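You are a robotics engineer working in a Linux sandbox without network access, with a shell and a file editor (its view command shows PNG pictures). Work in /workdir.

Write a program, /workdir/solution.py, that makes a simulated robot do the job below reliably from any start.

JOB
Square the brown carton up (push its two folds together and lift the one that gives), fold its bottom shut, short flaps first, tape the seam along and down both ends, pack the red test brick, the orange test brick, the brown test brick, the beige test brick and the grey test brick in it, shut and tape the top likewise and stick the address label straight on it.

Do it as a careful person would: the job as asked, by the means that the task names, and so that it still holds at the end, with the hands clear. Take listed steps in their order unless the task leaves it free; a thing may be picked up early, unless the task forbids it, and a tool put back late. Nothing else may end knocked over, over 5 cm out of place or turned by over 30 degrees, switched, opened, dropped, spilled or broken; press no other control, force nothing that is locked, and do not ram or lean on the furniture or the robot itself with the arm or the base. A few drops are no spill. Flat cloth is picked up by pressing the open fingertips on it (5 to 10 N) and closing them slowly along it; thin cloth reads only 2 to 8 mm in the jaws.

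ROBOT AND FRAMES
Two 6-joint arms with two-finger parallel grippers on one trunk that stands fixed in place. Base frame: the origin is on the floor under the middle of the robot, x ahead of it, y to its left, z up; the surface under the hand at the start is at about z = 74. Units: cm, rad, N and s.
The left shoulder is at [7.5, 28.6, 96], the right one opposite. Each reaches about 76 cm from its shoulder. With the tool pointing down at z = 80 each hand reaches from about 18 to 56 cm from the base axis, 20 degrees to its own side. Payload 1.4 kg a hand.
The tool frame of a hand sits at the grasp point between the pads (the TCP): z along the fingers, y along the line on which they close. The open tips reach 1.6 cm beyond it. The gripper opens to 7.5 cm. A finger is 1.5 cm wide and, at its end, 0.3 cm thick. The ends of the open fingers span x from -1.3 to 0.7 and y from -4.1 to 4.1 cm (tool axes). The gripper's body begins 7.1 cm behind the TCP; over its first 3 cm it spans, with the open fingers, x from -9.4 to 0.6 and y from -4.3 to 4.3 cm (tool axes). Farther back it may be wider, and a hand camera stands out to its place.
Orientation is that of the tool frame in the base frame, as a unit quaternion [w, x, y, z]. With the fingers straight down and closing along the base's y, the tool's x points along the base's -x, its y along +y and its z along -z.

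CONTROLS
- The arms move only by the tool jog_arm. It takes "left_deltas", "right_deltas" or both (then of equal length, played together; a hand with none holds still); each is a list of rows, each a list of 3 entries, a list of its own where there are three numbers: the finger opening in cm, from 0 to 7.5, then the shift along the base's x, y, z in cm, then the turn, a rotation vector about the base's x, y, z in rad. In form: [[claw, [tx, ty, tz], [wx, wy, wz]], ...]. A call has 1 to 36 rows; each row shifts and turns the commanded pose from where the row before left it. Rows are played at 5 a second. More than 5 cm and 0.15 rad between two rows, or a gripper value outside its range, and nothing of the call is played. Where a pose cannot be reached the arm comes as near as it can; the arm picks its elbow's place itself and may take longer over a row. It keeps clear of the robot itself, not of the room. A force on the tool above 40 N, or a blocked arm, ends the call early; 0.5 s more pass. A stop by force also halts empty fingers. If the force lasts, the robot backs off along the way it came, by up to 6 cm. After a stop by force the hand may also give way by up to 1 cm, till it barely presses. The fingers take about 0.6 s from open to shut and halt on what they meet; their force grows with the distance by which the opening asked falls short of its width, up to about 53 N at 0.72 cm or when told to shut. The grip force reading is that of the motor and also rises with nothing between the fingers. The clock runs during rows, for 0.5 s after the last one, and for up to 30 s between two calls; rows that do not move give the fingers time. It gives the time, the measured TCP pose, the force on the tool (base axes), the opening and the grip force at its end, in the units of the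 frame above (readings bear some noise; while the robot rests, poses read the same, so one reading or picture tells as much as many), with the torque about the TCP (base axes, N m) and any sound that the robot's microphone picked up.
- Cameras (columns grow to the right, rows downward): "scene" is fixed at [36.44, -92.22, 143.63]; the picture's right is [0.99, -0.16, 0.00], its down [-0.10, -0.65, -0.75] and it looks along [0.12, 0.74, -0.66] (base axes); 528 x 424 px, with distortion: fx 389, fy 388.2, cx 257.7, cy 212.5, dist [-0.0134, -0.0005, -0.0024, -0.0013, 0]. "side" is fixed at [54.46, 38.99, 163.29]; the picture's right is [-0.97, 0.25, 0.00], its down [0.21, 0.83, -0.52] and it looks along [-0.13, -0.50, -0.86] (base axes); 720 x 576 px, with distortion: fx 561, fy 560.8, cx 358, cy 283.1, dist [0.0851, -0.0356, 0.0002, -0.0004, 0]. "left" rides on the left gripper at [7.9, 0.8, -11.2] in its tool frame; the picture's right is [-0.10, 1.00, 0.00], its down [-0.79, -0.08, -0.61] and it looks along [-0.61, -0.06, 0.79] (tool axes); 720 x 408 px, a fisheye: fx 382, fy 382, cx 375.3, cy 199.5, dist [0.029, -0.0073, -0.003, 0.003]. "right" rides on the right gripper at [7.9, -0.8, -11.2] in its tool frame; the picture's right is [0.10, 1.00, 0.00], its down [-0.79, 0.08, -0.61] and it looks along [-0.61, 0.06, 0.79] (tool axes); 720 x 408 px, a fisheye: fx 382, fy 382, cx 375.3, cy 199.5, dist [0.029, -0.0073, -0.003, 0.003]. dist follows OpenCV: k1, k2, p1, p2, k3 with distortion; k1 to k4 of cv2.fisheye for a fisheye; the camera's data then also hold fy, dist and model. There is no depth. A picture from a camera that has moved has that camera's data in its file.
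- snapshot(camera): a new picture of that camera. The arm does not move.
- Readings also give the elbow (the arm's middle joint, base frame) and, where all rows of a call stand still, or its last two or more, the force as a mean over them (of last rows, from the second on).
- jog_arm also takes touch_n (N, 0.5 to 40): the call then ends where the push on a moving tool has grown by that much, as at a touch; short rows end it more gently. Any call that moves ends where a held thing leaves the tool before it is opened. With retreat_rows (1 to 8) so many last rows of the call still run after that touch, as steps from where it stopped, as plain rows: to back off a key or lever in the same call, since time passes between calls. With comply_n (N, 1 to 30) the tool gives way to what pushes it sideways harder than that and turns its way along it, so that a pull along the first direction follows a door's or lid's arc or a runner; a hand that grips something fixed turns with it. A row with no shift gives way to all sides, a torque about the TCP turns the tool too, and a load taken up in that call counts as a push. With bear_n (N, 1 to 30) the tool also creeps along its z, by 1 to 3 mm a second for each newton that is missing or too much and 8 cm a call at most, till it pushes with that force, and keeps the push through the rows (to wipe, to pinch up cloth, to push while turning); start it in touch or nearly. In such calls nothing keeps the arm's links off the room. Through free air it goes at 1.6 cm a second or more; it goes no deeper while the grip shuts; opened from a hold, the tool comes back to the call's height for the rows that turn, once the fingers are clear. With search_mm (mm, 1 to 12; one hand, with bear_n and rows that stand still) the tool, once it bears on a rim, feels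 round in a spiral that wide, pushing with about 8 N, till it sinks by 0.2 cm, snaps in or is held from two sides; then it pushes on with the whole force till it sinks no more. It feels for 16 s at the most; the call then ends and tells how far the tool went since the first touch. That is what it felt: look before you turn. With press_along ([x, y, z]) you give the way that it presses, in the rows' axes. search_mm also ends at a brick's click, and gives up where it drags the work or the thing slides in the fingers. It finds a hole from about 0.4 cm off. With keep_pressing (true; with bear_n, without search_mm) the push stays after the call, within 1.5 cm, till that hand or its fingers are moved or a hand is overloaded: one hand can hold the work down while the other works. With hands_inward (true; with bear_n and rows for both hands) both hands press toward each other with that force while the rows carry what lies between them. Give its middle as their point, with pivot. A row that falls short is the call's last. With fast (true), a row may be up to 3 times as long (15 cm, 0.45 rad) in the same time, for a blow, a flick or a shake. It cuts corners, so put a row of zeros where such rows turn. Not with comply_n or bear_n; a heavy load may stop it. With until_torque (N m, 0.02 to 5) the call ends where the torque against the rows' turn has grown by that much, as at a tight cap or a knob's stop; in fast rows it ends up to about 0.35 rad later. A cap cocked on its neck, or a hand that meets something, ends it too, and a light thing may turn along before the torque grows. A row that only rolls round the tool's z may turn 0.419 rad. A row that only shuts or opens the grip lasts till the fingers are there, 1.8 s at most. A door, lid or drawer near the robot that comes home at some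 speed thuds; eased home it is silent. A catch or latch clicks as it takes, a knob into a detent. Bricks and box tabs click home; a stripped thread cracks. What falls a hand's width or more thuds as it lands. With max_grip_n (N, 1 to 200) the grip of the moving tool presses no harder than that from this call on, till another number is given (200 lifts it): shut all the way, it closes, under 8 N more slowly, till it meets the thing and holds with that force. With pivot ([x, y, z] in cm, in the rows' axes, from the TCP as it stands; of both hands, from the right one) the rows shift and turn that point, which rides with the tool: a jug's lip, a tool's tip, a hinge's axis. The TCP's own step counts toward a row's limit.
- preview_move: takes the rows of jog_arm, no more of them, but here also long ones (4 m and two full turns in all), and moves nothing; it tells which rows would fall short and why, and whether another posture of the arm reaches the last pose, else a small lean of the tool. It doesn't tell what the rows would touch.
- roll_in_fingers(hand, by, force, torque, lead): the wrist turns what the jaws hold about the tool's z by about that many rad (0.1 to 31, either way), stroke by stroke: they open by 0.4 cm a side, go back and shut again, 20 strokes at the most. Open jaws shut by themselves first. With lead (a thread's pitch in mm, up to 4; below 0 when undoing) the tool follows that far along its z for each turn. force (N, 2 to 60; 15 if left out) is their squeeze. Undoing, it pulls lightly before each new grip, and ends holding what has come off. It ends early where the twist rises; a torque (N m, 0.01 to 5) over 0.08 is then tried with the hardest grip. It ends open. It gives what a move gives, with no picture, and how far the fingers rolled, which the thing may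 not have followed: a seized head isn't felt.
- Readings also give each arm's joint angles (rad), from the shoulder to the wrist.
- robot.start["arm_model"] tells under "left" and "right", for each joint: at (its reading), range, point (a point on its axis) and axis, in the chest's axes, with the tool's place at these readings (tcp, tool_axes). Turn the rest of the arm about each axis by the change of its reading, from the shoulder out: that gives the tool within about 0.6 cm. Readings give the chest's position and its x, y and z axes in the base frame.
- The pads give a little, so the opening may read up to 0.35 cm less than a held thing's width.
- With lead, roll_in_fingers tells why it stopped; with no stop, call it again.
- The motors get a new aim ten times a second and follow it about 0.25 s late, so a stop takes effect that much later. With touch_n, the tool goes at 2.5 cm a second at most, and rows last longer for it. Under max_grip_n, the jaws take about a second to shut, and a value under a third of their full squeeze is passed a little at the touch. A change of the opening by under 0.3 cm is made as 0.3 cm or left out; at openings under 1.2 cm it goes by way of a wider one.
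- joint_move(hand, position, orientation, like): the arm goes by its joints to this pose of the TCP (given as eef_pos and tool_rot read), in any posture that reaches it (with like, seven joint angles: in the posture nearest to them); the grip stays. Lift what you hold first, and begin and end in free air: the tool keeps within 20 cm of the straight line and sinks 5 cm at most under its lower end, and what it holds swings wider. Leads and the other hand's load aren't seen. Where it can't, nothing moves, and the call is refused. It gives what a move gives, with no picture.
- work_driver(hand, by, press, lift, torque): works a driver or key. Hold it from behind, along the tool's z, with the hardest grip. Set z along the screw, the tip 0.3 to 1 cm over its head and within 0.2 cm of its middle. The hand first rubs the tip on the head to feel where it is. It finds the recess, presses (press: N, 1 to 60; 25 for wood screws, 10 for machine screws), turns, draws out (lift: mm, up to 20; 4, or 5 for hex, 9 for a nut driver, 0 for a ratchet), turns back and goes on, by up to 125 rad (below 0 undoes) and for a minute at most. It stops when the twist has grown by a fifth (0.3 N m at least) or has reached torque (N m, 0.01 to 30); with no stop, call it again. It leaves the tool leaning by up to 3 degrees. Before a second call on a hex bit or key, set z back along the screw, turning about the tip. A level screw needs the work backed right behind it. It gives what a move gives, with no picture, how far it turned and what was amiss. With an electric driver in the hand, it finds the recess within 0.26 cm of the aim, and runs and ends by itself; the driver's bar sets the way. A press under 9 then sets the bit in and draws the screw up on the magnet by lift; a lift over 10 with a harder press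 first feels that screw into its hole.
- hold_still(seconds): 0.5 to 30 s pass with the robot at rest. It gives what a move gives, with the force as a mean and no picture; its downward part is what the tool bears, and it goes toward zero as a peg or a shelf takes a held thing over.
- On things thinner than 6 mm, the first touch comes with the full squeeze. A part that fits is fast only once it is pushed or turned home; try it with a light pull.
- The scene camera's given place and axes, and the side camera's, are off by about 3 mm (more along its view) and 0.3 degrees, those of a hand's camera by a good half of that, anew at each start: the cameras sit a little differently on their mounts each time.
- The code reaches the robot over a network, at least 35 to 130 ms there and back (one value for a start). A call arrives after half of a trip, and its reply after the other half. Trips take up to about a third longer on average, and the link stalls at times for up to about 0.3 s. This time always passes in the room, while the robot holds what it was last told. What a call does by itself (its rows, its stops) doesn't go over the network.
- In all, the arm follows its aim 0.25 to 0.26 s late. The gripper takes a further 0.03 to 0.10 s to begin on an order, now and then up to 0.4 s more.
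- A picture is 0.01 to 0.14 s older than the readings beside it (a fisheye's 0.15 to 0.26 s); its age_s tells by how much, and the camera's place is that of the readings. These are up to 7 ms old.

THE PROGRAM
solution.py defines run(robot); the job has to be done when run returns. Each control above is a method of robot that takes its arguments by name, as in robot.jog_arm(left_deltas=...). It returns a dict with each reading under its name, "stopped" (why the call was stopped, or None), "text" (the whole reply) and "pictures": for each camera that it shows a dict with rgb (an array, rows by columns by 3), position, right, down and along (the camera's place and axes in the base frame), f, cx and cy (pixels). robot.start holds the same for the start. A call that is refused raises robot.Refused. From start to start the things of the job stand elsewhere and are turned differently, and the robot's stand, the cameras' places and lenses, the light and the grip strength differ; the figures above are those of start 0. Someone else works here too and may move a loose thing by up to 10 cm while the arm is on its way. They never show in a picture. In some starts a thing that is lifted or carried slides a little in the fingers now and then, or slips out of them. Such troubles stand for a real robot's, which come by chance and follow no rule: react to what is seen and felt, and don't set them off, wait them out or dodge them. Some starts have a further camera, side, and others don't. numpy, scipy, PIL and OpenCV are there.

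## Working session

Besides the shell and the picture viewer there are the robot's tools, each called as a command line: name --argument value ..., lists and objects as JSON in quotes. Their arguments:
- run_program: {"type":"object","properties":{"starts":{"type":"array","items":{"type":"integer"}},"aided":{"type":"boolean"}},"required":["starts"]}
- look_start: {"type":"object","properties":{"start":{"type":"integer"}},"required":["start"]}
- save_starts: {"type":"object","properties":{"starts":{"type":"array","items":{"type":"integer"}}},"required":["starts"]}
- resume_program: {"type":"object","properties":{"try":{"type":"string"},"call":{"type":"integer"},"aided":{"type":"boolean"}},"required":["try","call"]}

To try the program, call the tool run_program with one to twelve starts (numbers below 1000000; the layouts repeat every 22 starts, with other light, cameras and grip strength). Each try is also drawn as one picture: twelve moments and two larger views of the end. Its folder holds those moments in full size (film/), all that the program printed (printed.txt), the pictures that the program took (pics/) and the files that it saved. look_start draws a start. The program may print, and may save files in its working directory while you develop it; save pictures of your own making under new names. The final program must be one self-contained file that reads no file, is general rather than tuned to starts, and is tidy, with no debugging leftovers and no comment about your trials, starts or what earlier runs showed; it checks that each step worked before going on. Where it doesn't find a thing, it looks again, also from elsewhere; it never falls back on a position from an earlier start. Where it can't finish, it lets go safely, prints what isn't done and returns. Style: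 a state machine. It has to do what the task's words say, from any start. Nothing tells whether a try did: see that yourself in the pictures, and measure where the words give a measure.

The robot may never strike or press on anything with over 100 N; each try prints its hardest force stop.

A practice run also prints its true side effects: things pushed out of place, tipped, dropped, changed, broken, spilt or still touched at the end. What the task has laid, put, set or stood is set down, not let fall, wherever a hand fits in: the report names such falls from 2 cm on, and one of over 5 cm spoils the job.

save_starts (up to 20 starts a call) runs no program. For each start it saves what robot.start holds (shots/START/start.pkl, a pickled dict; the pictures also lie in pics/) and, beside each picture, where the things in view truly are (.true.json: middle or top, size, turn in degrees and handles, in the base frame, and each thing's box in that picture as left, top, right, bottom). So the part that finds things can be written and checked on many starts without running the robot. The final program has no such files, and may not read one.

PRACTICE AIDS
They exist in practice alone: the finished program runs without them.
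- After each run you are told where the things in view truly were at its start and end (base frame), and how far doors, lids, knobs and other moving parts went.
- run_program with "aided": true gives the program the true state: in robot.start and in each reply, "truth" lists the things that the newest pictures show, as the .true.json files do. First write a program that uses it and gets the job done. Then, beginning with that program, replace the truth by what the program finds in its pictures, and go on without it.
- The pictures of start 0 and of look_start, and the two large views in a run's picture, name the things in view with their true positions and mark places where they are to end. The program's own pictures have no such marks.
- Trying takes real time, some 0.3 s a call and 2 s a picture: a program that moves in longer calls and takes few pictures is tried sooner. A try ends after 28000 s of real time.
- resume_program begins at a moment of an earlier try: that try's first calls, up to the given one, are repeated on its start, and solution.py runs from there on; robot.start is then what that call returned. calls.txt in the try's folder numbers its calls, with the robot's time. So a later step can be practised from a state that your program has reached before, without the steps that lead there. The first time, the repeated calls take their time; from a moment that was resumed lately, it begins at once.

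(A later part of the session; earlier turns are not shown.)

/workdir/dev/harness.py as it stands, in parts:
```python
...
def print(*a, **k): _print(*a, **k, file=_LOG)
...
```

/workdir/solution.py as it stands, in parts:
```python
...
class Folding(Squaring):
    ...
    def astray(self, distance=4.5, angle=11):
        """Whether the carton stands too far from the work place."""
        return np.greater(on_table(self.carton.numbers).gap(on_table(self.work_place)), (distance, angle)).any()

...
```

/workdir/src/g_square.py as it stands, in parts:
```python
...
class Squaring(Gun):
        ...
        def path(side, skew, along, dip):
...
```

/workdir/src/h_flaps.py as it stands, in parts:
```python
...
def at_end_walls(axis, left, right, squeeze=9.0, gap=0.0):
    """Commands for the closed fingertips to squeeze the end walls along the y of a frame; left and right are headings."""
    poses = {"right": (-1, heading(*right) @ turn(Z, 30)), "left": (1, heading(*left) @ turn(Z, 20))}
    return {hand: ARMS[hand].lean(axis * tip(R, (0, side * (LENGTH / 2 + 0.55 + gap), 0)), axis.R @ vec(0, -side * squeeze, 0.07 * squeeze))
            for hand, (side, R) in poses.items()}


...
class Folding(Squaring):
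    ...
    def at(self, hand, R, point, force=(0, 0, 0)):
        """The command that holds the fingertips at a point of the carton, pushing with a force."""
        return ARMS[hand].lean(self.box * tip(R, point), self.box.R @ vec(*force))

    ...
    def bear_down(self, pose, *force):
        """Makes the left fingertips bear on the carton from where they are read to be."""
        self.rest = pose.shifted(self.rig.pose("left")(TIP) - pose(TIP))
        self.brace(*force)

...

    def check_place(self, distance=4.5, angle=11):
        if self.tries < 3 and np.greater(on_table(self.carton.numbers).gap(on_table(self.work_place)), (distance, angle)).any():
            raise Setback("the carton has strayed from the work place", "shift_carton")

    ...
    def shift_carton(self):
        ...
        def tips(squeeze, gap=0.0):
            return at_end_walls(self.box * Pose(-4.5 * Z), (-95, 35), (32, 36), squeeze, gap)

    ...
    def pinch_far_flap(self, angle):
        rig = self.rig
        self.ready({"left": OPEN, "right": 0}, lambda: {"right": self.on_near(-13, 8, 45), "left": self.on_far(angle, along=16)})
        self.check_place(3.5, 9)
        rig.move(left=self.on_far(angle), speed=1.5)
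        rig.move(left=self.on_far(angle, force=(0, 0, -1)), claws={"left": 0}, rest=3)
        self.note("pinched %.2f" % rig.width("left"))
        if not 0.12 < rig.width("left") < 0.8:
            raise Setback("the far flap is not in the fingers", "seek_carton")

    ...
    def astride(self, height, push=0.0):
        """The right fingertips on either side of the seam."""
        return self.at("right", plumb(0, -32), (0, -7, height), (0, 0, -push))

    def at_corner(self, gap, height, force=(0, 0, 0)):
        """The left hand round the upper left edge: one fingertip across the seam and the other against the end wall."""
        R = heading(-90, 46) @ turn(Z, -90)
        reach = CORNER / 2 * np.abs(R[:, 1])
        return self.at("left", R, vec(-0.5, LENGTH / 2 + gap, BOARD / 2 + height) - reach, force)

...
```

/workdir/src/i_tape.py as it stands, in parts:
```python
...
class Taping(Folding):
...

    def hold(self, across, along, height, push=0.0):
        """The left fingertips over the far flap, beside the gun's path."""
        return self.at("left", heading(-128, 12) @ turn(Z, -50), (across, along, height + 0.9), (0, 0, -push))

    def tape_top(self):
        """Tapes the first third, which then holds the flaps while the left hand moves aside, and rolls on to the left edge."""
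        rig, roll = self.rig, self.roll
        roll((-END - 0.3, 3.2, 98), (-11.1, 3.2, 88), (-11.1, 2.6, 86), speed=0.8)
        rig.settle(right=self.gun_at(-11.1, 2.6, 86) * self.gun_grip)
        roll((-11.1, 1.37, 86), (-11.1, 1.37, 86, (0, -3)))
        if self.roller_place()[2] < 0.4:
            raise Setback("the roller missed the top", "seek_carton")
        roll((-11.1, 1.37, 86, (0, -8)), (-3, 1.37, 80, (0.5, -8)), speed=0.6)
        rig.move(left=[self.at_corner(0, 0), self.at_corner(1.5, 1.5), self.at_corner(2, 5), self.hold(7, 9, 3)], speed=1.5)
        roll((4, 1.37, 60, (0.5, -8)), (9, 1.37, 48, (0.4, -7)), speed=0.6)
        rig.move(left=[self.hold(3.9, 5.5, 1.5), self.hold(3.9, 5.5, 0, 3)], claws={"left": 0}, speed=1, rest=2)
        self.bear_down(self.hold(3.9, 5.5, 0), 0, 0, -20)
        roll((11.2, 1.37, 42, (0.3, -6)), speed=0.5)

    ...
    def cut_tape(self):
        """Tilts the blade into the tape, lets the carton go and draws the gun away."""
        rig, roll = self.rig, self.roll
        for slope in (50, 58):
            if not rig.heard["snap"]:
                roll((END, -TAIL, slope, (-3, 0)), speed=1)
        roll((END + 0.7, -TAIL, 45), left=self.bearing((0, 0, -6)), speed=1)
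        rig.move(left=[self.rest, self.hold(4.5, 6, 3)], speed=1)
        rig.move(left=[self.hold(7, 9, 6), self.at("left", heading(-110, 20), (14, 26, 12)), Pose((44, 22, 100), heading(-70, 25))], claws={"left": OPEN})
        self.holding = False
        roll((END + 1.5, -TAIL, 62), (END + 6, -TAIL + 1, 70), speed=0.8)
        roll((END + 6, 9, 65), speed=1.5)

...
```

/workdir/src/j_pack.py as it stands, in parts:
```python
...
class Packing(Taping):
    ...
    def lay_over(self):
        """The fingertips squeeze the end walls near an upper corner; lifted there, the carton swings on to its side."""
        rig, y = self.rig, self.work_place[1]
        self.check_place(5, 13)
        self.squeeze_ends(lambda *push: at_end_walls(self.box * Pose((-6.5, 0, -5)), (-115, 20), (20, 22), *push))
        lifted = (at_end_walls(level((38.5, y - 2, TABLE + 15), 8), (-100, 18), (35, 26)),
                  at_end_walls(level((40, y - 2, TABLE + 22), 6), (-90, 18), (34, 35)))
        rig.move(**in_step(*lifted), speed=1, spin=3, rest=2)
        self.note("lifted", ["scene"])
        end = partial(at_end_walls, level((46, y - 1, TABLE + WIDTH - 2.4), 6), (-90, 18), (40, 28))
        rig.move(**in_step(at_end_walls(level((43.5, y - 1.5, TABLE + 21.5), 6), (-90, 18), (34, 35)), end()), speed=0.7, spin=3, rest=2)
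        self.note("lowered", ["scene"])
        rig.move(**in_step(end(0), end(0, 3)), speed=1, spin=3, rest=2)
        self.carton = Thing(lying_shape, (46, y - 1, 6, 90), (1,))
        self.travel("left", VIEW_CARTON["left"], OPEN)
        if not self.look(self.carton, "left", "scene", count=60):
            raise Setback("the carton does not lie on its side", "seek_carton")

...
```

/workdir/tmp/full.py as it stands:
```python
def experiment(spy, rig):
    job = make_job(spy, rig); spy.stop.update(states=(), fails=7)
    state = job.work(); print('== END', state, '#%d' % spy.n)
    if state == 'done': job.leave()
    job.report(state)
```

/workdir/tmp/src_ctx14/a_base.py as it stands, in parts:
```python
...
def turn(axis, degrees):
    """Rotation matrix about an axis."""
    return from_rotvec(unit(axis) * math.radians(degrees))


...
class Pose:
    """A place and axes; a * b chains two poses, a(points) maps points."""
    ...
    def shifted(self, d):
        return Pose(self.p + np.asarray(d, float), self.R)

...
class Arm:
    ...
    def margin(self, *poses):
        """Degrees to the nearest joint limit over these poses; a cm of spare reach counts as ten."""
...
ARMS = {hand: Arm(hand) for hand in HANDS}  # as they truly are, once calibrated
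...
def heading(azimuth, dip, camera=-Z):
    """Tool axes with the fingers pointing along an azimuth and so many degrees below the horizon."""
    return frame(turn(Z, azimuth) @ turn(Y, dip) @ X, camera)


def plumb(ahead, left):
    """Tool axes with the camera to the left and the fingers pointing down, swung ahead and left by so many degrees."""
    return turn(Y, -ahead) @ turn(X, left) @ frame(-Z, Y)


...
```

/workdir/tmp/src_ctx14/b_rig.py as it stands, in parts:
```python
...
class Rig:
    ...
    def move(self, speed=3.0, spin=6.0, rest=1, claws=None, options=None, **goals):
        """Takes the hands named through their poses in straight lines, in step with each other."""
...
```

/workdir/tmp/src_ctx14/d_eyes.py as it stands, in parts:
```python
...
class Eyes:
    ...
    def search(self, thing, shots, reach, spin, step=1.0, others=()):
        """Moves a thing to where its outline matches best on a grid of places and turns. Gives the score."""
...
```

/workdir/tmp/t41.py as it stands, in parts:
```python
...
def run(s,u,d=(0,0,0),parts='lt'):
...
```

```bash
cd /workdir; python3 - <<'EOF'
p='src/h_flaps.py'; s=open(p).read()
s=s.replace('plumb(0, -32), (0, -7, height)','plumb(0, -12 - 1.8 * height), (0, -8, height)')
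s=s.replace('at_end_walls(self.box * Pose(-4.5 * Z), (-95, 35), (32, 36), squeeze, gap)','at_end_walls(self.box * Pose((-5.5, 0, -4.5)), (-100, 32), (20, 26), squeeze, gap)')
open(p,'w').write(s)
p='src/i_tape.py'; s=open(p).read()
s=s.replace('''    def hold(self, across, along, height, push=0.0):
        """The left fingertips over the far flap, beside the gun's path."""
        return self.at("left", heading(-128, 12) @ turn(Z, -50), (across, along, height + 0.9), (0, 0, -push))
''','''    def hold(self, back, height, push=0.0):
        """The left fingertips over the far flap, beside the gun's path; back takes them towards the corner."""
        return self.at("left", heading(-128, 12) @ turn(Z, -50), (3.9 + back / 3, 5.5 + back, height + 0.9), (0, 0, -push))
''')
s=s.replace("self.at_corner(2, 5), self.hold(7, 9, 3)]","self.at_corner(2, 5), self.hold(5, 3)]")
s=s.replace('''        rig.move(left=[self.hold(3.9, 5.5, 1.5), self.hold(3.9, 5.5, 0, 3)], claws={"left": 0}, speed=1, rest=2)
        self.bear_down(self.hold(3.9, 5.5, 0), 0, 0, -20)
''','''        back = next((back for back in (0, 1.5, 3) if ARMS["left"].margin(self.hold(back, 0, 10)) > 8), 4)
        rig.move(left=[self.hold(back, 1.5), self.hold(back, 0, 3)], claws={"left": 0}, speed=1, rest=2)
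        self.bear_down(self.hold(back, 0), 0, 0, -20)
''')
s=s.replace('''        rig.move(left=[self.rest, self.hold(4.5, 6, 3)], speed=1)
        rig.move(left=[self.hold(7, 9, 6),''','''        rig.move(left=[self.rest, self.rest.shifted(3 * Z)], speed=1)
        rig.move(left=[self.hold(6, 6),''')
open(p,'w').write(s)
EOF
python3 tmp/t41.py | sed 's/.*far 72/far 72/'; cat > tmp/t54.py <<'EOF'
__name__='x'
exec(open('/workdir/tmp/t41.py').read())
import re
for d in ((0,0,0),(4,0,0),(-4,0,0),(0,4,0),(0,-4,0),(0,0,10),(0,0,-10),(0,8,0),(-7,0,0),(7,0,0),(0,0,18)):
  for u in (0,1):
    j,r=run(4,u,d,''); m=np.array([[int(x) for x in re.search(r'(-?\d+)/(-?\d+)/(-?\d+)',o).groups()] for o in r.out]); print(d,u,m.min(0),[r.out[i][:12] for i in m.argmin(0)],m.argmin(0))
EOF
python3 tmp/t54.py
```

```text
far 72 31/99/9|astride 34/9/9|corner  40/99/5|held [- 41/9/8|gun fit 99/9/20|roll [- 99/21/20|roll [- 41/14/19|roll [- 99/14/19|roll [- 99/14/19|roll [- 41/15/19|roll [- 99/23/19|roll [- 99/38/19|roll [- 99/39/19|roll [  20/42/9|roll [1 21/33/8|roll [1 99/25/6|roll [1 99/25/6|roll [1 27/20/6|roll [1 99/20/7|roll [1 99/21/7|roll [1 99/32/9|roll [1 26/28/6|roll [1 19/30/5|roll [1 99/38/26|rips H( 99/99/99|squeeze 30/12/13|travel right 1.4 via 1 56/16/14|inspect 43/3/20|shifted 99/99/99|squeeze 45/14/19|lifted 42/16/18|lowered 43/21/18|way -1 -12 2 29 10 42/22/20|pinched 99/9/17|stood 99/16/14|inspect 43/9/13
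far 72 39/99/9|astride 38/14/9|corner  36/99/5|held [- 37/9/8|gun fit 99/9/16|roll [- 99/16/16|roll [- 38/9/15|roll [- 99/9/15|roll [- 99/9/15|roll [- 38/10/15|roll [- 99/17/15|roll [- 99/29/15|roll [- 99/30/15|roll [  24/37/8|roll [1 7/36/10|roll [1 99/28/10|roll [1 99/28/9|roll [1 12/23/9|roll [1 99/23/9|roll [1 99/25/10|roll [1 99/27/11|roll [1 11/27/8|roll [1 4/27/5|roll [1 99/40/32|rips H( 99/99/99|squeeze 30/-9/10|travel right 0.4 via 1 63/-5/10|inspect 43/3/17|shifted 99/99/99|squeeze 49/10/18|lifted 47/18/19|lowered 48/20/18|way 1 0 -2 29 9 43/21/20|pinched 99/13/30|stood 99/8/25|inspect 43/5/25
far 72 19/99/9|astride 22/29/9|corner  40/99/4|held [- 41/9/8|gun fit 99/9/21|roll [- 99/21/21|roll [- 41/14/21|roll [- 99/14/21|roll [- 99/14/21|roll [- 41/15/21|roll [- 99/23/21|roll [- 99/38/21|roll [- 99/36/19|roll [  20/25/9|roll [1 21/27/7|roll [1 99/26/5|roll [1 99/26/5|roll [1 27/21/5|roll [1 99/21/7|roll [1 99/23/8|roll [1 99/21/9|roll [1 26/21/5|roll [1 19/22/5|roll [1 99/30/25|rips H( 99/99/99|squeeze 30/9/13|inspect 41/3/14|shifted 99/99/99
far 72 30/99/9|astride 33/33/9|corner  37/99/4|held [- 37/9/8|gun fit 99/9/17|roll [- 99/16/17|roll [- 38/9/17|roll [- 99/9/17|roll [- 99/9/17|roll [- 38/10/17|roll [- 99/17/17|roll [- 99/29/17|roll [- 99/30/17|roll [  25/18/8|roll [1 15/18/10|roll [1 99/20/9|roll [1 99/21/9|roll [1 18/18/9|roll [1 99/12/10|roll [1 99/12/10|roll [1 99/11/12|roll [1 17/12/8|roll [1 15/13/5|roll [1 99/21/31|rips H( 99/99/99|travel right -1.6 via 0 99/19/32|squeeze 28/1/10|travel right 1.3 via 1 55/5/11|inspect 43/3/16|shifted 99/99/99
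(0, 0, 0) 0 [21  6  5] ['roll [1 21/3', 'astride 40/6', 'corner  38/9'] [21  0  1]
(0, 0, 0) 1 [21  9  4] ['roll [1 21/2', 'held [- 39/9', 'corner  38/9'] [21  2  1]
(4, 0, 0) 0 [4 0 4] ['roll [1 4/39', 'astride 43/0', 'corner  40/9'] [21  0  1]
(4, 0, 0) 1 [14  9  4] ['roll [1 14/2', 'astride 43/9', 'corner  40/9'] [21  0  1]
(-4, 0, 0) 0 [24  9  5] ['roll [  24/4', 'held [- 36/9', 'corner  35/9'] [12  2  1]
(-4, 0, 0) 1 [24  9  4] ['roll [  24/2', 'held [- 36/9', 'corner  35/9'] [12  2  1]
(0, 4, 0) 0 [18  3  5] ['roll [1 18/3', 'astride 43/3', 'corner  40/9'] [21  0  1]
(0, 4, 0) 1 [18  9  4] ['roll [1 18/3', 'astride 43/9', 'corner  40/9'] [21  0  1]
(0, -4, 0) 0 [6 9 5] ['roll [1 6/30', 'astride 37/9', 'corner  35/9'] [21  0  1]
(0, -4, 0) 1 [16  9  4] ['roll [1 16/2', 'held [- 36/9', 'corner  35/9'] [13  2  1]
(0, 0, 10) 0 [25  8  5] ['roll [1 25/2', 'gun fit 99/8', 'corner  27/9'] [21  3  1]
(0, 0, 10) 1 [25  9  4] ['roll [1 25/1', 'held [- 28/9', 'corner  27/9'] [21  2  1]
(0, 0, -10) 0 [-13   3   5] ['roll [1 -13/', 'astride 44/3', 'corner  49/9'] [21  0  1]
(0, 0, -10) 1 [3 9 4] ['roll [1 3/33', 'astride 45/9', 'corner  49/9'] [21  0  1]
(0, 8, 0) 0 [15  1  3] ['roll [1 15/3', 'astride 45/1', 'roll [1 99/2'] [21  0 15]
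(0, 8, 0) 1 [15  9  2] ['roll [1 15/3', 'astride 46/9', 'roll [1 99/2'] [21  0 14]
(-7, 0, 0) 0 [25  9  5] ['roll [1 25/2', 'held [- 33/9', 'corner  32/9'] [21  2  1]
(-7, 0, 0) 1 [25  9  4] ['roll [1 25/1', 'held [- 33/9', 'corner  32/9'] [21  2  1]
(7, 0, 0) 0 [ -8 -13   4] ['roll [1 -8/4', 'astride 44/-', 'corner  42/9'] [21  0  1]
(7, 0, 0) 1 [3 9 4] ['roll [1 3/36', 'astride 45/9', 'corner  42/9'] [13  0  1]
(0, 0, 18) 0 [ 17 -11   4] ['astride 17/9', 'roll [- 99/-', 'corner  17/9'] [0 7 1]
(0, 0, 18) 1 [17  1  3] ['astride 17/1', 'roll [1 99/1', 'corner  17/9'] [ 0 17  1]
```

```bash
cd /workdir; sed -i 's/self.check_place(3.5, 9)/self.check_place()/; s/self.check_place(5, 13)/self.check_place()/; s/def check_place(self, distance=4.5, angle=11):/def check_place(self):/; s/gap(on_table(self.work_place)), (distance, angle)).any()/gap(on_table(self.work_place)), (4.2, 10)).any()/' src/*.py; sed -i 's/fails=7/fails=6/' tmp/full.py; dev/x < tmp/full.py; python3 -m pyflakes solution.py 2>/dev/null | head
```

```text
built e71
```

run_program --starts '[203,209,212,216]' --aided true

```text
start 203: the program ran to its end; ended at 1004 s after 449 calls; force stops 0; side effects: carton left is still touched; carton back bottom is still touched; carton front bottom is still touched; carton gun is still touched; picture: runs/073_start203/film.png
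truly, at the start (base frame, cm): test brick middle [41.5, 0.0, 75.6], turned 161.0 degrees; brown carton inside top [47.5, -26.5, 82.8], turned -90.0 degrees; test brick middle [62.4, 11.6, 75.6], turned 161.0 degrees; test brick middle [46.0, -10.4, 75.6], turned 5.0 degrees; test brick middle [50.2, 13.1, 75.6], turned 167.0 degrees; test brick middle [55.0, -6.0, 75.6], turned -97.0 degrees; address label middle [63.5, -2.0, 81.5], turned -90.0 degrees; brown carton left bottom flap middle [43.0, -23.0, 74.9], turned to 0.0 degrees (shut 90.0, open 0.0); brown carton front bottom flap middle [42.6, -26.5, 74.2], turned to 0.0 degrees (shut 90.0, open 0.0); brown carton left wall middle [52.0, -23.0, 74.9], turned to 2.0 degrees (shut 90.0, open 0.0); brown carton back bottom flap middle [42.6, -43.5, 75.2], turned to 0.0 degrees (shut 90.0, open 0.0); brown carton left top flap middle [61.0, -23.0, 74.9], turned to 0.0 degrees (shut 90.0, open 0.0); brown carton front top flap middle [61.4, -26.5, 74.2], turned to 0.0 degrees (shut 90.0, open 0.0); brown carton right bottom flap middle [43.0, -47.0, 74.5], turned to -0.0 degrees (shut 90.0, open 0.0); brown carton back wall middle [52.0, -43.5, 75.2], turned to 178.0 degrees (shut 90.0, open 0.0); brown carton right wall middle [52.0, -47.0, 74.5], turned to 2.0 degrees (shut 90.0, open 0.0)
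truly, at the end (base frame, cm): brown carton middle [38.1, -38.3, 87.6], turned -58.0 degrees; test brick middle [41.5, 0.0, 75.6], turned 161.0 degrees; brown carton inside top [45.5, -33.8, 92.1], turned -58.0 degrees; test brick middle [62.4, 11.6, 75.6], turned 161.0 degrees; test brick middle [46.0, -10.4, 75.6], turned 5.0 degrees; test brick middle [50.2, 13.1, 75.6], turned 167.0 degrees; test brick middle [55.0, -6.0, 75.6], turned -97.0 degrees; address label middle [63.5, -2.0, 81.5], turned -90.0 degrees; brown carton left bottom flap middle [41.4, -27.5, 92.2], turned to 92.0 degrees (shut 90.0, open 0.0); brown carton left wall middle [39.3, -23.7, 87.6], turned to 87.7 degrees (shut 90.0, open 0.0); red tape gun middle [59.2, -56.2, 102.1], turned 107.0 degrees; brown carton front bottom flap middle [41.8, -36.1, 92.7], turned to 90.3 degrees (shut 90.0, open 0.0); brown carton back bottom flap middle [49.6, -32.1, 92.7], turned to 90.3 degrees (shut 90.0, open 0.0); brown carton left top flap middle [39.3, -23.7, 78.6], turned to 0.6 degrees (shut 90.0, open 0.0); brown carton back wall middle [53.2, -29.8, 87.6], turned to 92.3 degrees (shut 90.0, open 0.0); brown carton right bottom flap middle [49.9, -40.7, 92.3], turned to 90.3 degrees (shut 90.0, open 0.0)
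truly, parts that move: brown carton left bottom flap turns from 90 (shut) to 0 (open) degrees: 0 at the start, -0.1 to 153.1 on the way, 92 at the end; brown carton front bottom flap turns from 90 (shut) to 0 (open) degrees: 0 at the start, -2.8 to 90.4 on the way, 90.3 at the end; brown carton left wall turns from 90 (shut) to 0 (open) degrees: 2 at the start, 2 to 105 on the way, 87.7 at the end; brown carton back bottom flap turns from 90 (shut) to 0 (open) degrees: 0 at the start, -18.7 to 90.3 on the way, 90.3 at the end; brown carton left top flap turns from 90 (shut) to 0 (open) degrees: 0 at the start, 0 to 1 on the way, 0.6 at the end; brown carton front top flap turns from 90 (shut) to 0 (open) degrees: 0 at the start, -0.3 to 2.2 on the way, 1.6 at the end; brown carton right bottom flap turns from 90 (shut) to 0 (open) degrees: -0 at the start, -0.7 to 148.6 on the way, 90.3 at the end; brown carton back wall turns from 90 (shut) to 0 (open) degrees: 178 at the start, 45 to 178 on the way, 92.3 at the end

start 209: the program ran to its end; ended at 950 s after 393 calls; force stops 0; side effects: carton gun on the floor; carton gun is still touched; picture: runs/073_start209/film.png
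truly, at the start (base frame, cm): brown carton middle [47.4, -17.1, 74.2], turned -80.0 degrees; test brick middle [46.4, 7.7, 75.6], turned 102.0 degrees; brown carton inside top [43.0, -17.9, 82.8], turned -80.0 degrees; test brick middle [45.8, 18.8, 75.6], turned 178.0 degrees; test brick middle [55.9, 9.1, 75.6], turned 150.0 degrees; test brick middle [49.6, 29.9, 75.6], turned 28.0 degrees; test brick middle [68.9, 20.2, 75.6], turned 49.0 degrees; address label middle [70.9, 5.6, 81.5], turned -115.0 degrees; brown carton left bottom flap middle [37.9, -15.2, 74.9], turned to 0.0 degrees (shut 90.0, open 0.0); brown carton front bottom flap middle [38.1, -18.7, 74.2], turned to 0.0 degrees (shut 90.0, open 0.0); brown carton left wall middle [46.8, -13.7, 74.9], turned to 2.0 degrees (shut 90.0, open 0.0); brown carton back bottom flap middle [41.0, -35.4, 75.2], turned to 0.0 degrees (shut 90.0, open 0.0); brown carton left top flap middle [55.7, -12.2, 74.9], turned to 0.0 degrees (shut 90.0, open 0.0); brown carton front top flap middle [56.6, -15.6, 74.2], turned to 0.0 degrees (shut 90.0, open 0.0); brown carton back wall middle [50.2, -33.9, 75.2], turned to 178.0 degrees (shut 90.0, open 0.0); brown carton back top flap middle [59.5, -32.3, 75.2], turned to 0.0 degrees (shut 90.0, open 0.0)
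truly, at the end (base frame, cm): brown carton middle [46.4, -21.3, 87.6], turned -116.0 degrees; test brick middle [46.4, 7.7, 75.6], turned 102.0 degrees; brown carton inside top [54.2, -25.1, 92.1], turned -116.0 degrees; test brick middle [45.8, 18.8, 75.6], turned 178.0 degrees; test brick middle [55.9, 9.1, 75.6], turned 150.0 degrees; test brick middle [49.6, 29.9, 75.6], turned 28.0 degrees; test brick middle [68.9, 20.2, 75.6], turned 49.0 degrees; address label middle [70.9, 5.6, 81.5], turned -115.0 degrees; brown carton front bottom flap middle [50.2, -23.2, 92.7], turned to 90.3 degrees (shut 90.0, open 0.0); brown carton left bottom flap middle [57.4, -18.1, 92.0], turned to 93.9 degrees (shut 90.0, open 0.0); brown carton front top flap middle [46.7, -21.5, 78.3], turned to 4.6 degrees (shut 90.0, open 0.0); brown carton right bottom flap middle [50.8, -32.4, 92.3], turned to 90.8 degrees (shut 90.0, open 0.0); brown carton left wall middle [59.3, -14.3, 87.6], turned to 88.2 degrees (shut 90.0, open 0.0); brown carton back bottom flap middle [57.9, -27.4, 92.7], turned to 90.3 degrees (shut 90.0, open 0.0); brown carton right wall middle [48.8, -36.3, 87.6], turned to 88.2 degrees (shut 90.0, open 0.0); brown carton left top flap middle [59.3, -14.4, 78.6], turned to 0.8 degrees (shut 90.0, open 0.0)
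truly, parts that move: brown carton left bottom flap turns from 90 (shut) to 0 (open) degrees: 0 at the start, -0.5 to 156.8 on the way, 93.9 at the end; brown carton front bottom flap turns from 90 (shut) to 0 (open) degrees: 0 at the start, -5.3 to 90.5 on the way, 90.3 at the end; brown carton left wall turns from 90 (shut) to 0 (open) degrees: 2 at the start, 2 to 135 on the way, 88.2 at the end; brown carton back bottom flap turns from 90 (shut) to 0 (open) degrees: 0 at the start, -8.7 to 90.4 on the way, 90.3 at the end; brown carton left top flap turns from 90 (shut) to 0 (open) degrees: 0 at the start, 0 to 3.9 on the way, 0.8 at the end; brown carton front top flap turns from 90 (shut) to 0 (open) degrees: 0 at the start, -0.1 to 5.1 on the way, 4.6 at the end; brown carton back wall turns from 90 (shut) to 0 (open) degrees: 178 at the start, 45 to 178 on the way, 91.8 at the end; brown carton back top flap turns from 90 (shut) to 0 (open) degrees: 0 at the start, 0 to 1.9 on the way, 0.2 at the end

start 212: the program ran to its end; ended at 492 s after 207 calls; force stops 0; side effects: carton gun is still touched; picture: runs/073_start212/film.png
truly, at the start (base frame, cm): brown carton middle [48.3, -12.7, 74.2], turned -76.0 degrees; test brick middle [46.6, 38.7, 75.6], turned 72.0 degrees; brown carton inside top [44.0, -13.7, 82.8], turned -76.0 degrees; test brick middle [42.3, 5.3, 75.6], turned -6.0 degrees; test brick middle [68.2, 26.3, 75.6], turned 84.0 degrees; test brick middle [45.5, 22.9, 75.6], turned 82.0 degrees; test brick middle [53.4, 10.3, 75.6], turned -85.0 degrees; address label middle [66.5, 10.8, 81.5], turned -120.0 degrees; brown carton left bottom flap middle [38.7, -11.4, 74.9], turned to 0.0 degrees (shut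 90.0, open 0.0); brown carton front bottom flap middle [39.2, -14.9, 74.2], turned to 0.0 degrees (shut 90.0, open 0.0); brown carton left wall middle [47.5, -9.3, 74.9], turned to 2.0 degrees (shut 90.0, open 0.0); brown carton back bottom flap middle [43.1, -31.4, 75.2], turned to 0.0 degrees (shut 90.0, open 0.0); brown carton left top flap middle [56.2, -7.2, 74.9], turned to 0.0 degrees (shut 90.0, open 0.0); brown carton front top flap middle [57.4, -10.5, 74.2], turned to 0.0 degrees (shut 90.0, open 0.0); brown carton right bottom flap middle [44.3, -34.7, 74.5], turned to -0.0 degrees (shut 90.0, open 0.0); brown carton back wall middle [52.3, -29.2, 75.2], turned to 178.0 degrees (shut 90.0, open 0.0)
truly, at the end (base frame, cm): brown carton middle [34.9, -20.0, 87.6], turned -111.0 degrees; test brick middle [46.6, 38.7, 75.6], turned 72.0 degrees; brown carton inside top [43.0, -23.0, 92.1], turned -111.0 degrees; test brick middle [42.3, 5.3, 75.6], turned -6.0 degrees; test brick middle [68.2, 26.3, 75.6], turned 84.0 degrees; test brick middle [45.5, 22.9, 75.6], turned 82.0 degrees; test brick middle [53.4, 10.3, 75.6], turned -85.0 degrees; address label middle [66.5, 10.8, 81.5], turned -120.0 degrees; red tape gun middle [29.5, -61.5, 97.7], turned 105.0 degrees; brown carton left bottom flap middle [45.5, -15.9, 92.1], turned to 92.9 degrees (shut 90.0, open 0.0); brown carton front bottom flap middle [38.1, -21.2, 95.3], turned to 53.5 degrees (shut 90.0, open 0.0); brown carton back bottom flap middle [48.1, -25.6, 95.8], turned to 43.5 degrees (shut 90.0, open 0.0); brown carton left wall middle [47.2, -11.9, 87.6], turned to 87.7 degrees (shut 90.0, open 0.0); brown carton right bottom flap middle [40.3, -30.8, 91.9], turned to 95.5 degrees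 (shut 90.0, open 0.0); brown carton back wall middle [50.9, -26.7, 87.6], turned to 92.3 degrees (shut 90.0, open 0.0); brown carton left top flap middle [47.2, -11.9, 78.7], turned to 0.2 degrees (shut 90.0, open 0.0)
truly, parts that move: brown carton left bottom flap turns from 90 (shut) to 0 (open) degrees: 0 at the start, 0 to 154.8 on the way, 92.9 at the end; brown carton front bottom flap turns from 90 (shut) to 0 (open) degrees: 0 at the start, -3.7 to 90.6 on the way, 53.5 at the end; brown carton left wall turns from 90 (shut) to 0 (open) degrees: 2 at the start, 2 to 103.6 on the way, 87.7 at the end; brown carton back bottom flap turns from 90 (shut) to 0 (open) degrees: 0 at the start, -12.8 to 90.5 on the way, 43.5 at the end; brown carton left top flap turns from 90 (shut) to 0 (open) degrees: 0 at the start, 0 to 0.3 on the way, 0.2 at the end; brown carton front top flap turns from 90 (shut) to 0 (open) degrees: 0 at the start, -0.3 to 2.9 on the way, 2.4 at the end; brown carton right bottom flap turns from 90 (shut) to 0 (open) degrees: -0 at the start, -1.4 to 159 on the way, 95.5 at the end; brown carton back wall turns from 90 (shut) to 0 (open) degrees: 178 at the start, 45 to 178 on the way, 92.3 at the end

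start 216: the program ran to its end; ended at 1033 s after 441 calls; force stops 0; side effects: carton gun is still touched; picture: runs/073_start216/film.png
truly, at the start (base frame, cm): brown carton middle [46.7, -13.8, 74.2], turned -94.0 degrees; test brick middle [46.8, 5.0, 75.6], turned -30.0 degrees; brown carton inside top [42.3, -13.4, 82.8], turned -94.0 degrees; test brick middle [45.5, 15.4, 75.6], turned 154.0 degrees; test brick middle [62.2, 5.4, 75.6], turned 173.0 degrees; test brick middle [40.9, 26.4, 75.6], turned -47.0 degrees; test brick middle [57.5, 31.9, 75.6], turned 131.0 degrees; address label middle [63.1, 16.6, 81.5], turned -98.0 degrees; brown carton right bottom flap middle [36.2, -33.5, 74.5], turned to -0.0 degrees (shut 90.0, open 0.0); brown carton right wall middle [45.2, -34.2, 74.5], turned to 2.0 degrees (shut 90.0, open 0.0); brown carton back bottom flap middle [36.1, -30.0, 75.2], turned to 0.0 degrees (shut 90.0, open 0.0); brown carton back wall middle [45.5, -30.7, 75.2], turned to 178.0 degrees (shut 90.0, open 0.0); red tape gun middle [60.2, -50.7, 76.9], turned 6.0 degrees; brown carton back top flap middle [54.8, -31.4, 75.2], turned to 0.0 degrees (shut 90.0, open 0.0); label feeder middle [65.7, 16.3, 77.7], turned -98.0 degrees; brown carton left bottom flap middle [38.0, -9.6, 74.9], turned to 0.0 degrees (shut 90.0, open 0.0)
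truly, at the end (base frame, cm): brown carton middle [33.1, -29.8, 87.6], turned -70.0 degrees; test brick middle [46.8, 5.0, 75.6], turned -30.0 degrees; brown carton inside top [41.3, -26.9, 92.1], turned -70.0 degrees; test brick middle [45.5, 15.4, 75.6], turned 154.0 degrees; test brick middle [62.2, 5.4, 75.6], turned 173.0 degrees; test brick middle [40.9, 26.4, 75.6], turned -47.0 degrees; test brick middle [57.5, 31.9, 75.6], turned 131.0 degrees; address label middle [63.1, 16.6, 81.5], turned -98.0 degrees; red tape gun middle [41.4, -67.1, 93.8], turned 28.0 degrees; brown carton left bottom flap middle [38.6, -19.7, 92.0], turned to 94.6 degrees (shut 90.0, open 0.0); brown carton left wall middle [37.3, -15.6, 87.6], turned to 88.5 degrees (shut 90.0, open 0.0); brown carton front bottom flap middle [37.2, -28.4, 92.7], turned to 90.4 degrees (shut 90.0, open 0.0); brown carton back bottom flap middle [45.5, -25.8, 92.7], turned to 90.2 degrees (shut 90.0, open 0.0); brown carton back wall middle [49.6, -24.3, 87.6], turned to 91.5 degrees (shut 90.0, open 0.0); brown carton left top flap middle [37.3, -15.6, 78.7], turned to 0.3 degrees (shut 90.0, open 0.0); brown carton right bottom flap middle [44.1, -34.5, 92.1], turned to 92.7 degrees (shut 90.0, open 0.0)
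truly, parts that move: brown carton right bottom flap turns from 90 (shut) to 0 (open) degrees: -0 at the start, -0.3 to 153.2 on the way, 92.7 at the end; brown carton right wall turns from 90 (shut) to 0 (open) degrees: 2 at the start, 2 to 135 on the way, 88.5 at the end; brown carton back bottom flap turns from 90 (shut) to 0 (open) degrees: 0 at the start, -8.6 to 90.4 on the way, 90.2 at the end; brown carton back wall turns from 90 (shut) to 0 (open) degrees: 178 at the start, 45 to 178 on the way, 91.5 at the end; brown carton back top flap turns from 90 (shut) to 0 (open) degrees: 0 at the start, 0 to 3.2 on the way, 1.2 at the end; brown carton left bottom flap turns from 90 (shut) to 0 (open) degrees: 0 at the start, 0 to 156.8 on the way, 94.6 at the end; brown carton front bottom flap turns from 90 (shut) to 0 (open) degrees: 0 at the start, -3 to 90.5 on the way, 90.4 at the end; brown carton left wall turns from 90 (shut) to 0 (open) degrees: 2 at the start, 2 to 135 on the way, 88.5 at the end
```

```bash
cd /workdir; ls; ls runs 2>/dev/null | tail -8; cat dev/ol; wc -l src/*.py
```

```text
__pycache__
dev
exps
pics
runs
shots
solution.py
src
start0
tmp
072_start181
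072_start189
072_start190
072_start197
073_start203
073_start209
073_start212
073_start216
#!/bin/bash
# print a try's log, trimmed: dev/ol 056_start88 [width] [from pattern] [to pattern]
cd /workdir; cat runs/$1/log.txt | sed -E 's/ ?stops so far: [0-9]+(, the hardest at [0-9]+ N)?( \/\/ )?/ /' | grep -v '^#[0-9]* t[0-9]* \(jog\|hol\) .* $' | sed -n "/${3:-.}/,${4:+/$4/}$([ -z "$4" ] && echo '$')p" | sed -E 's/; (pe gun|carton) \[[^]]*\] yaw [-0-9.]+ tilt 0//; s/\b(kbf|fbf|lbf|rbf) (89|90|91); //g' | cut -c1-${2:-200}
   203 src/a_base.py
   145 src/b_rig.py
    65 src/c_clear.py
   163 src/c_shapes.py
   337 src/d_eyes.py
   144 src/e_job.py
    79 src/f_gun.py
   219 src/g_square.py
   271 src/h_flaps.py
   176 src/i_tape.py
   201 src/j_pack.py
   130 src/k_label.py
   140 src/z_job.py
  2273 total
```

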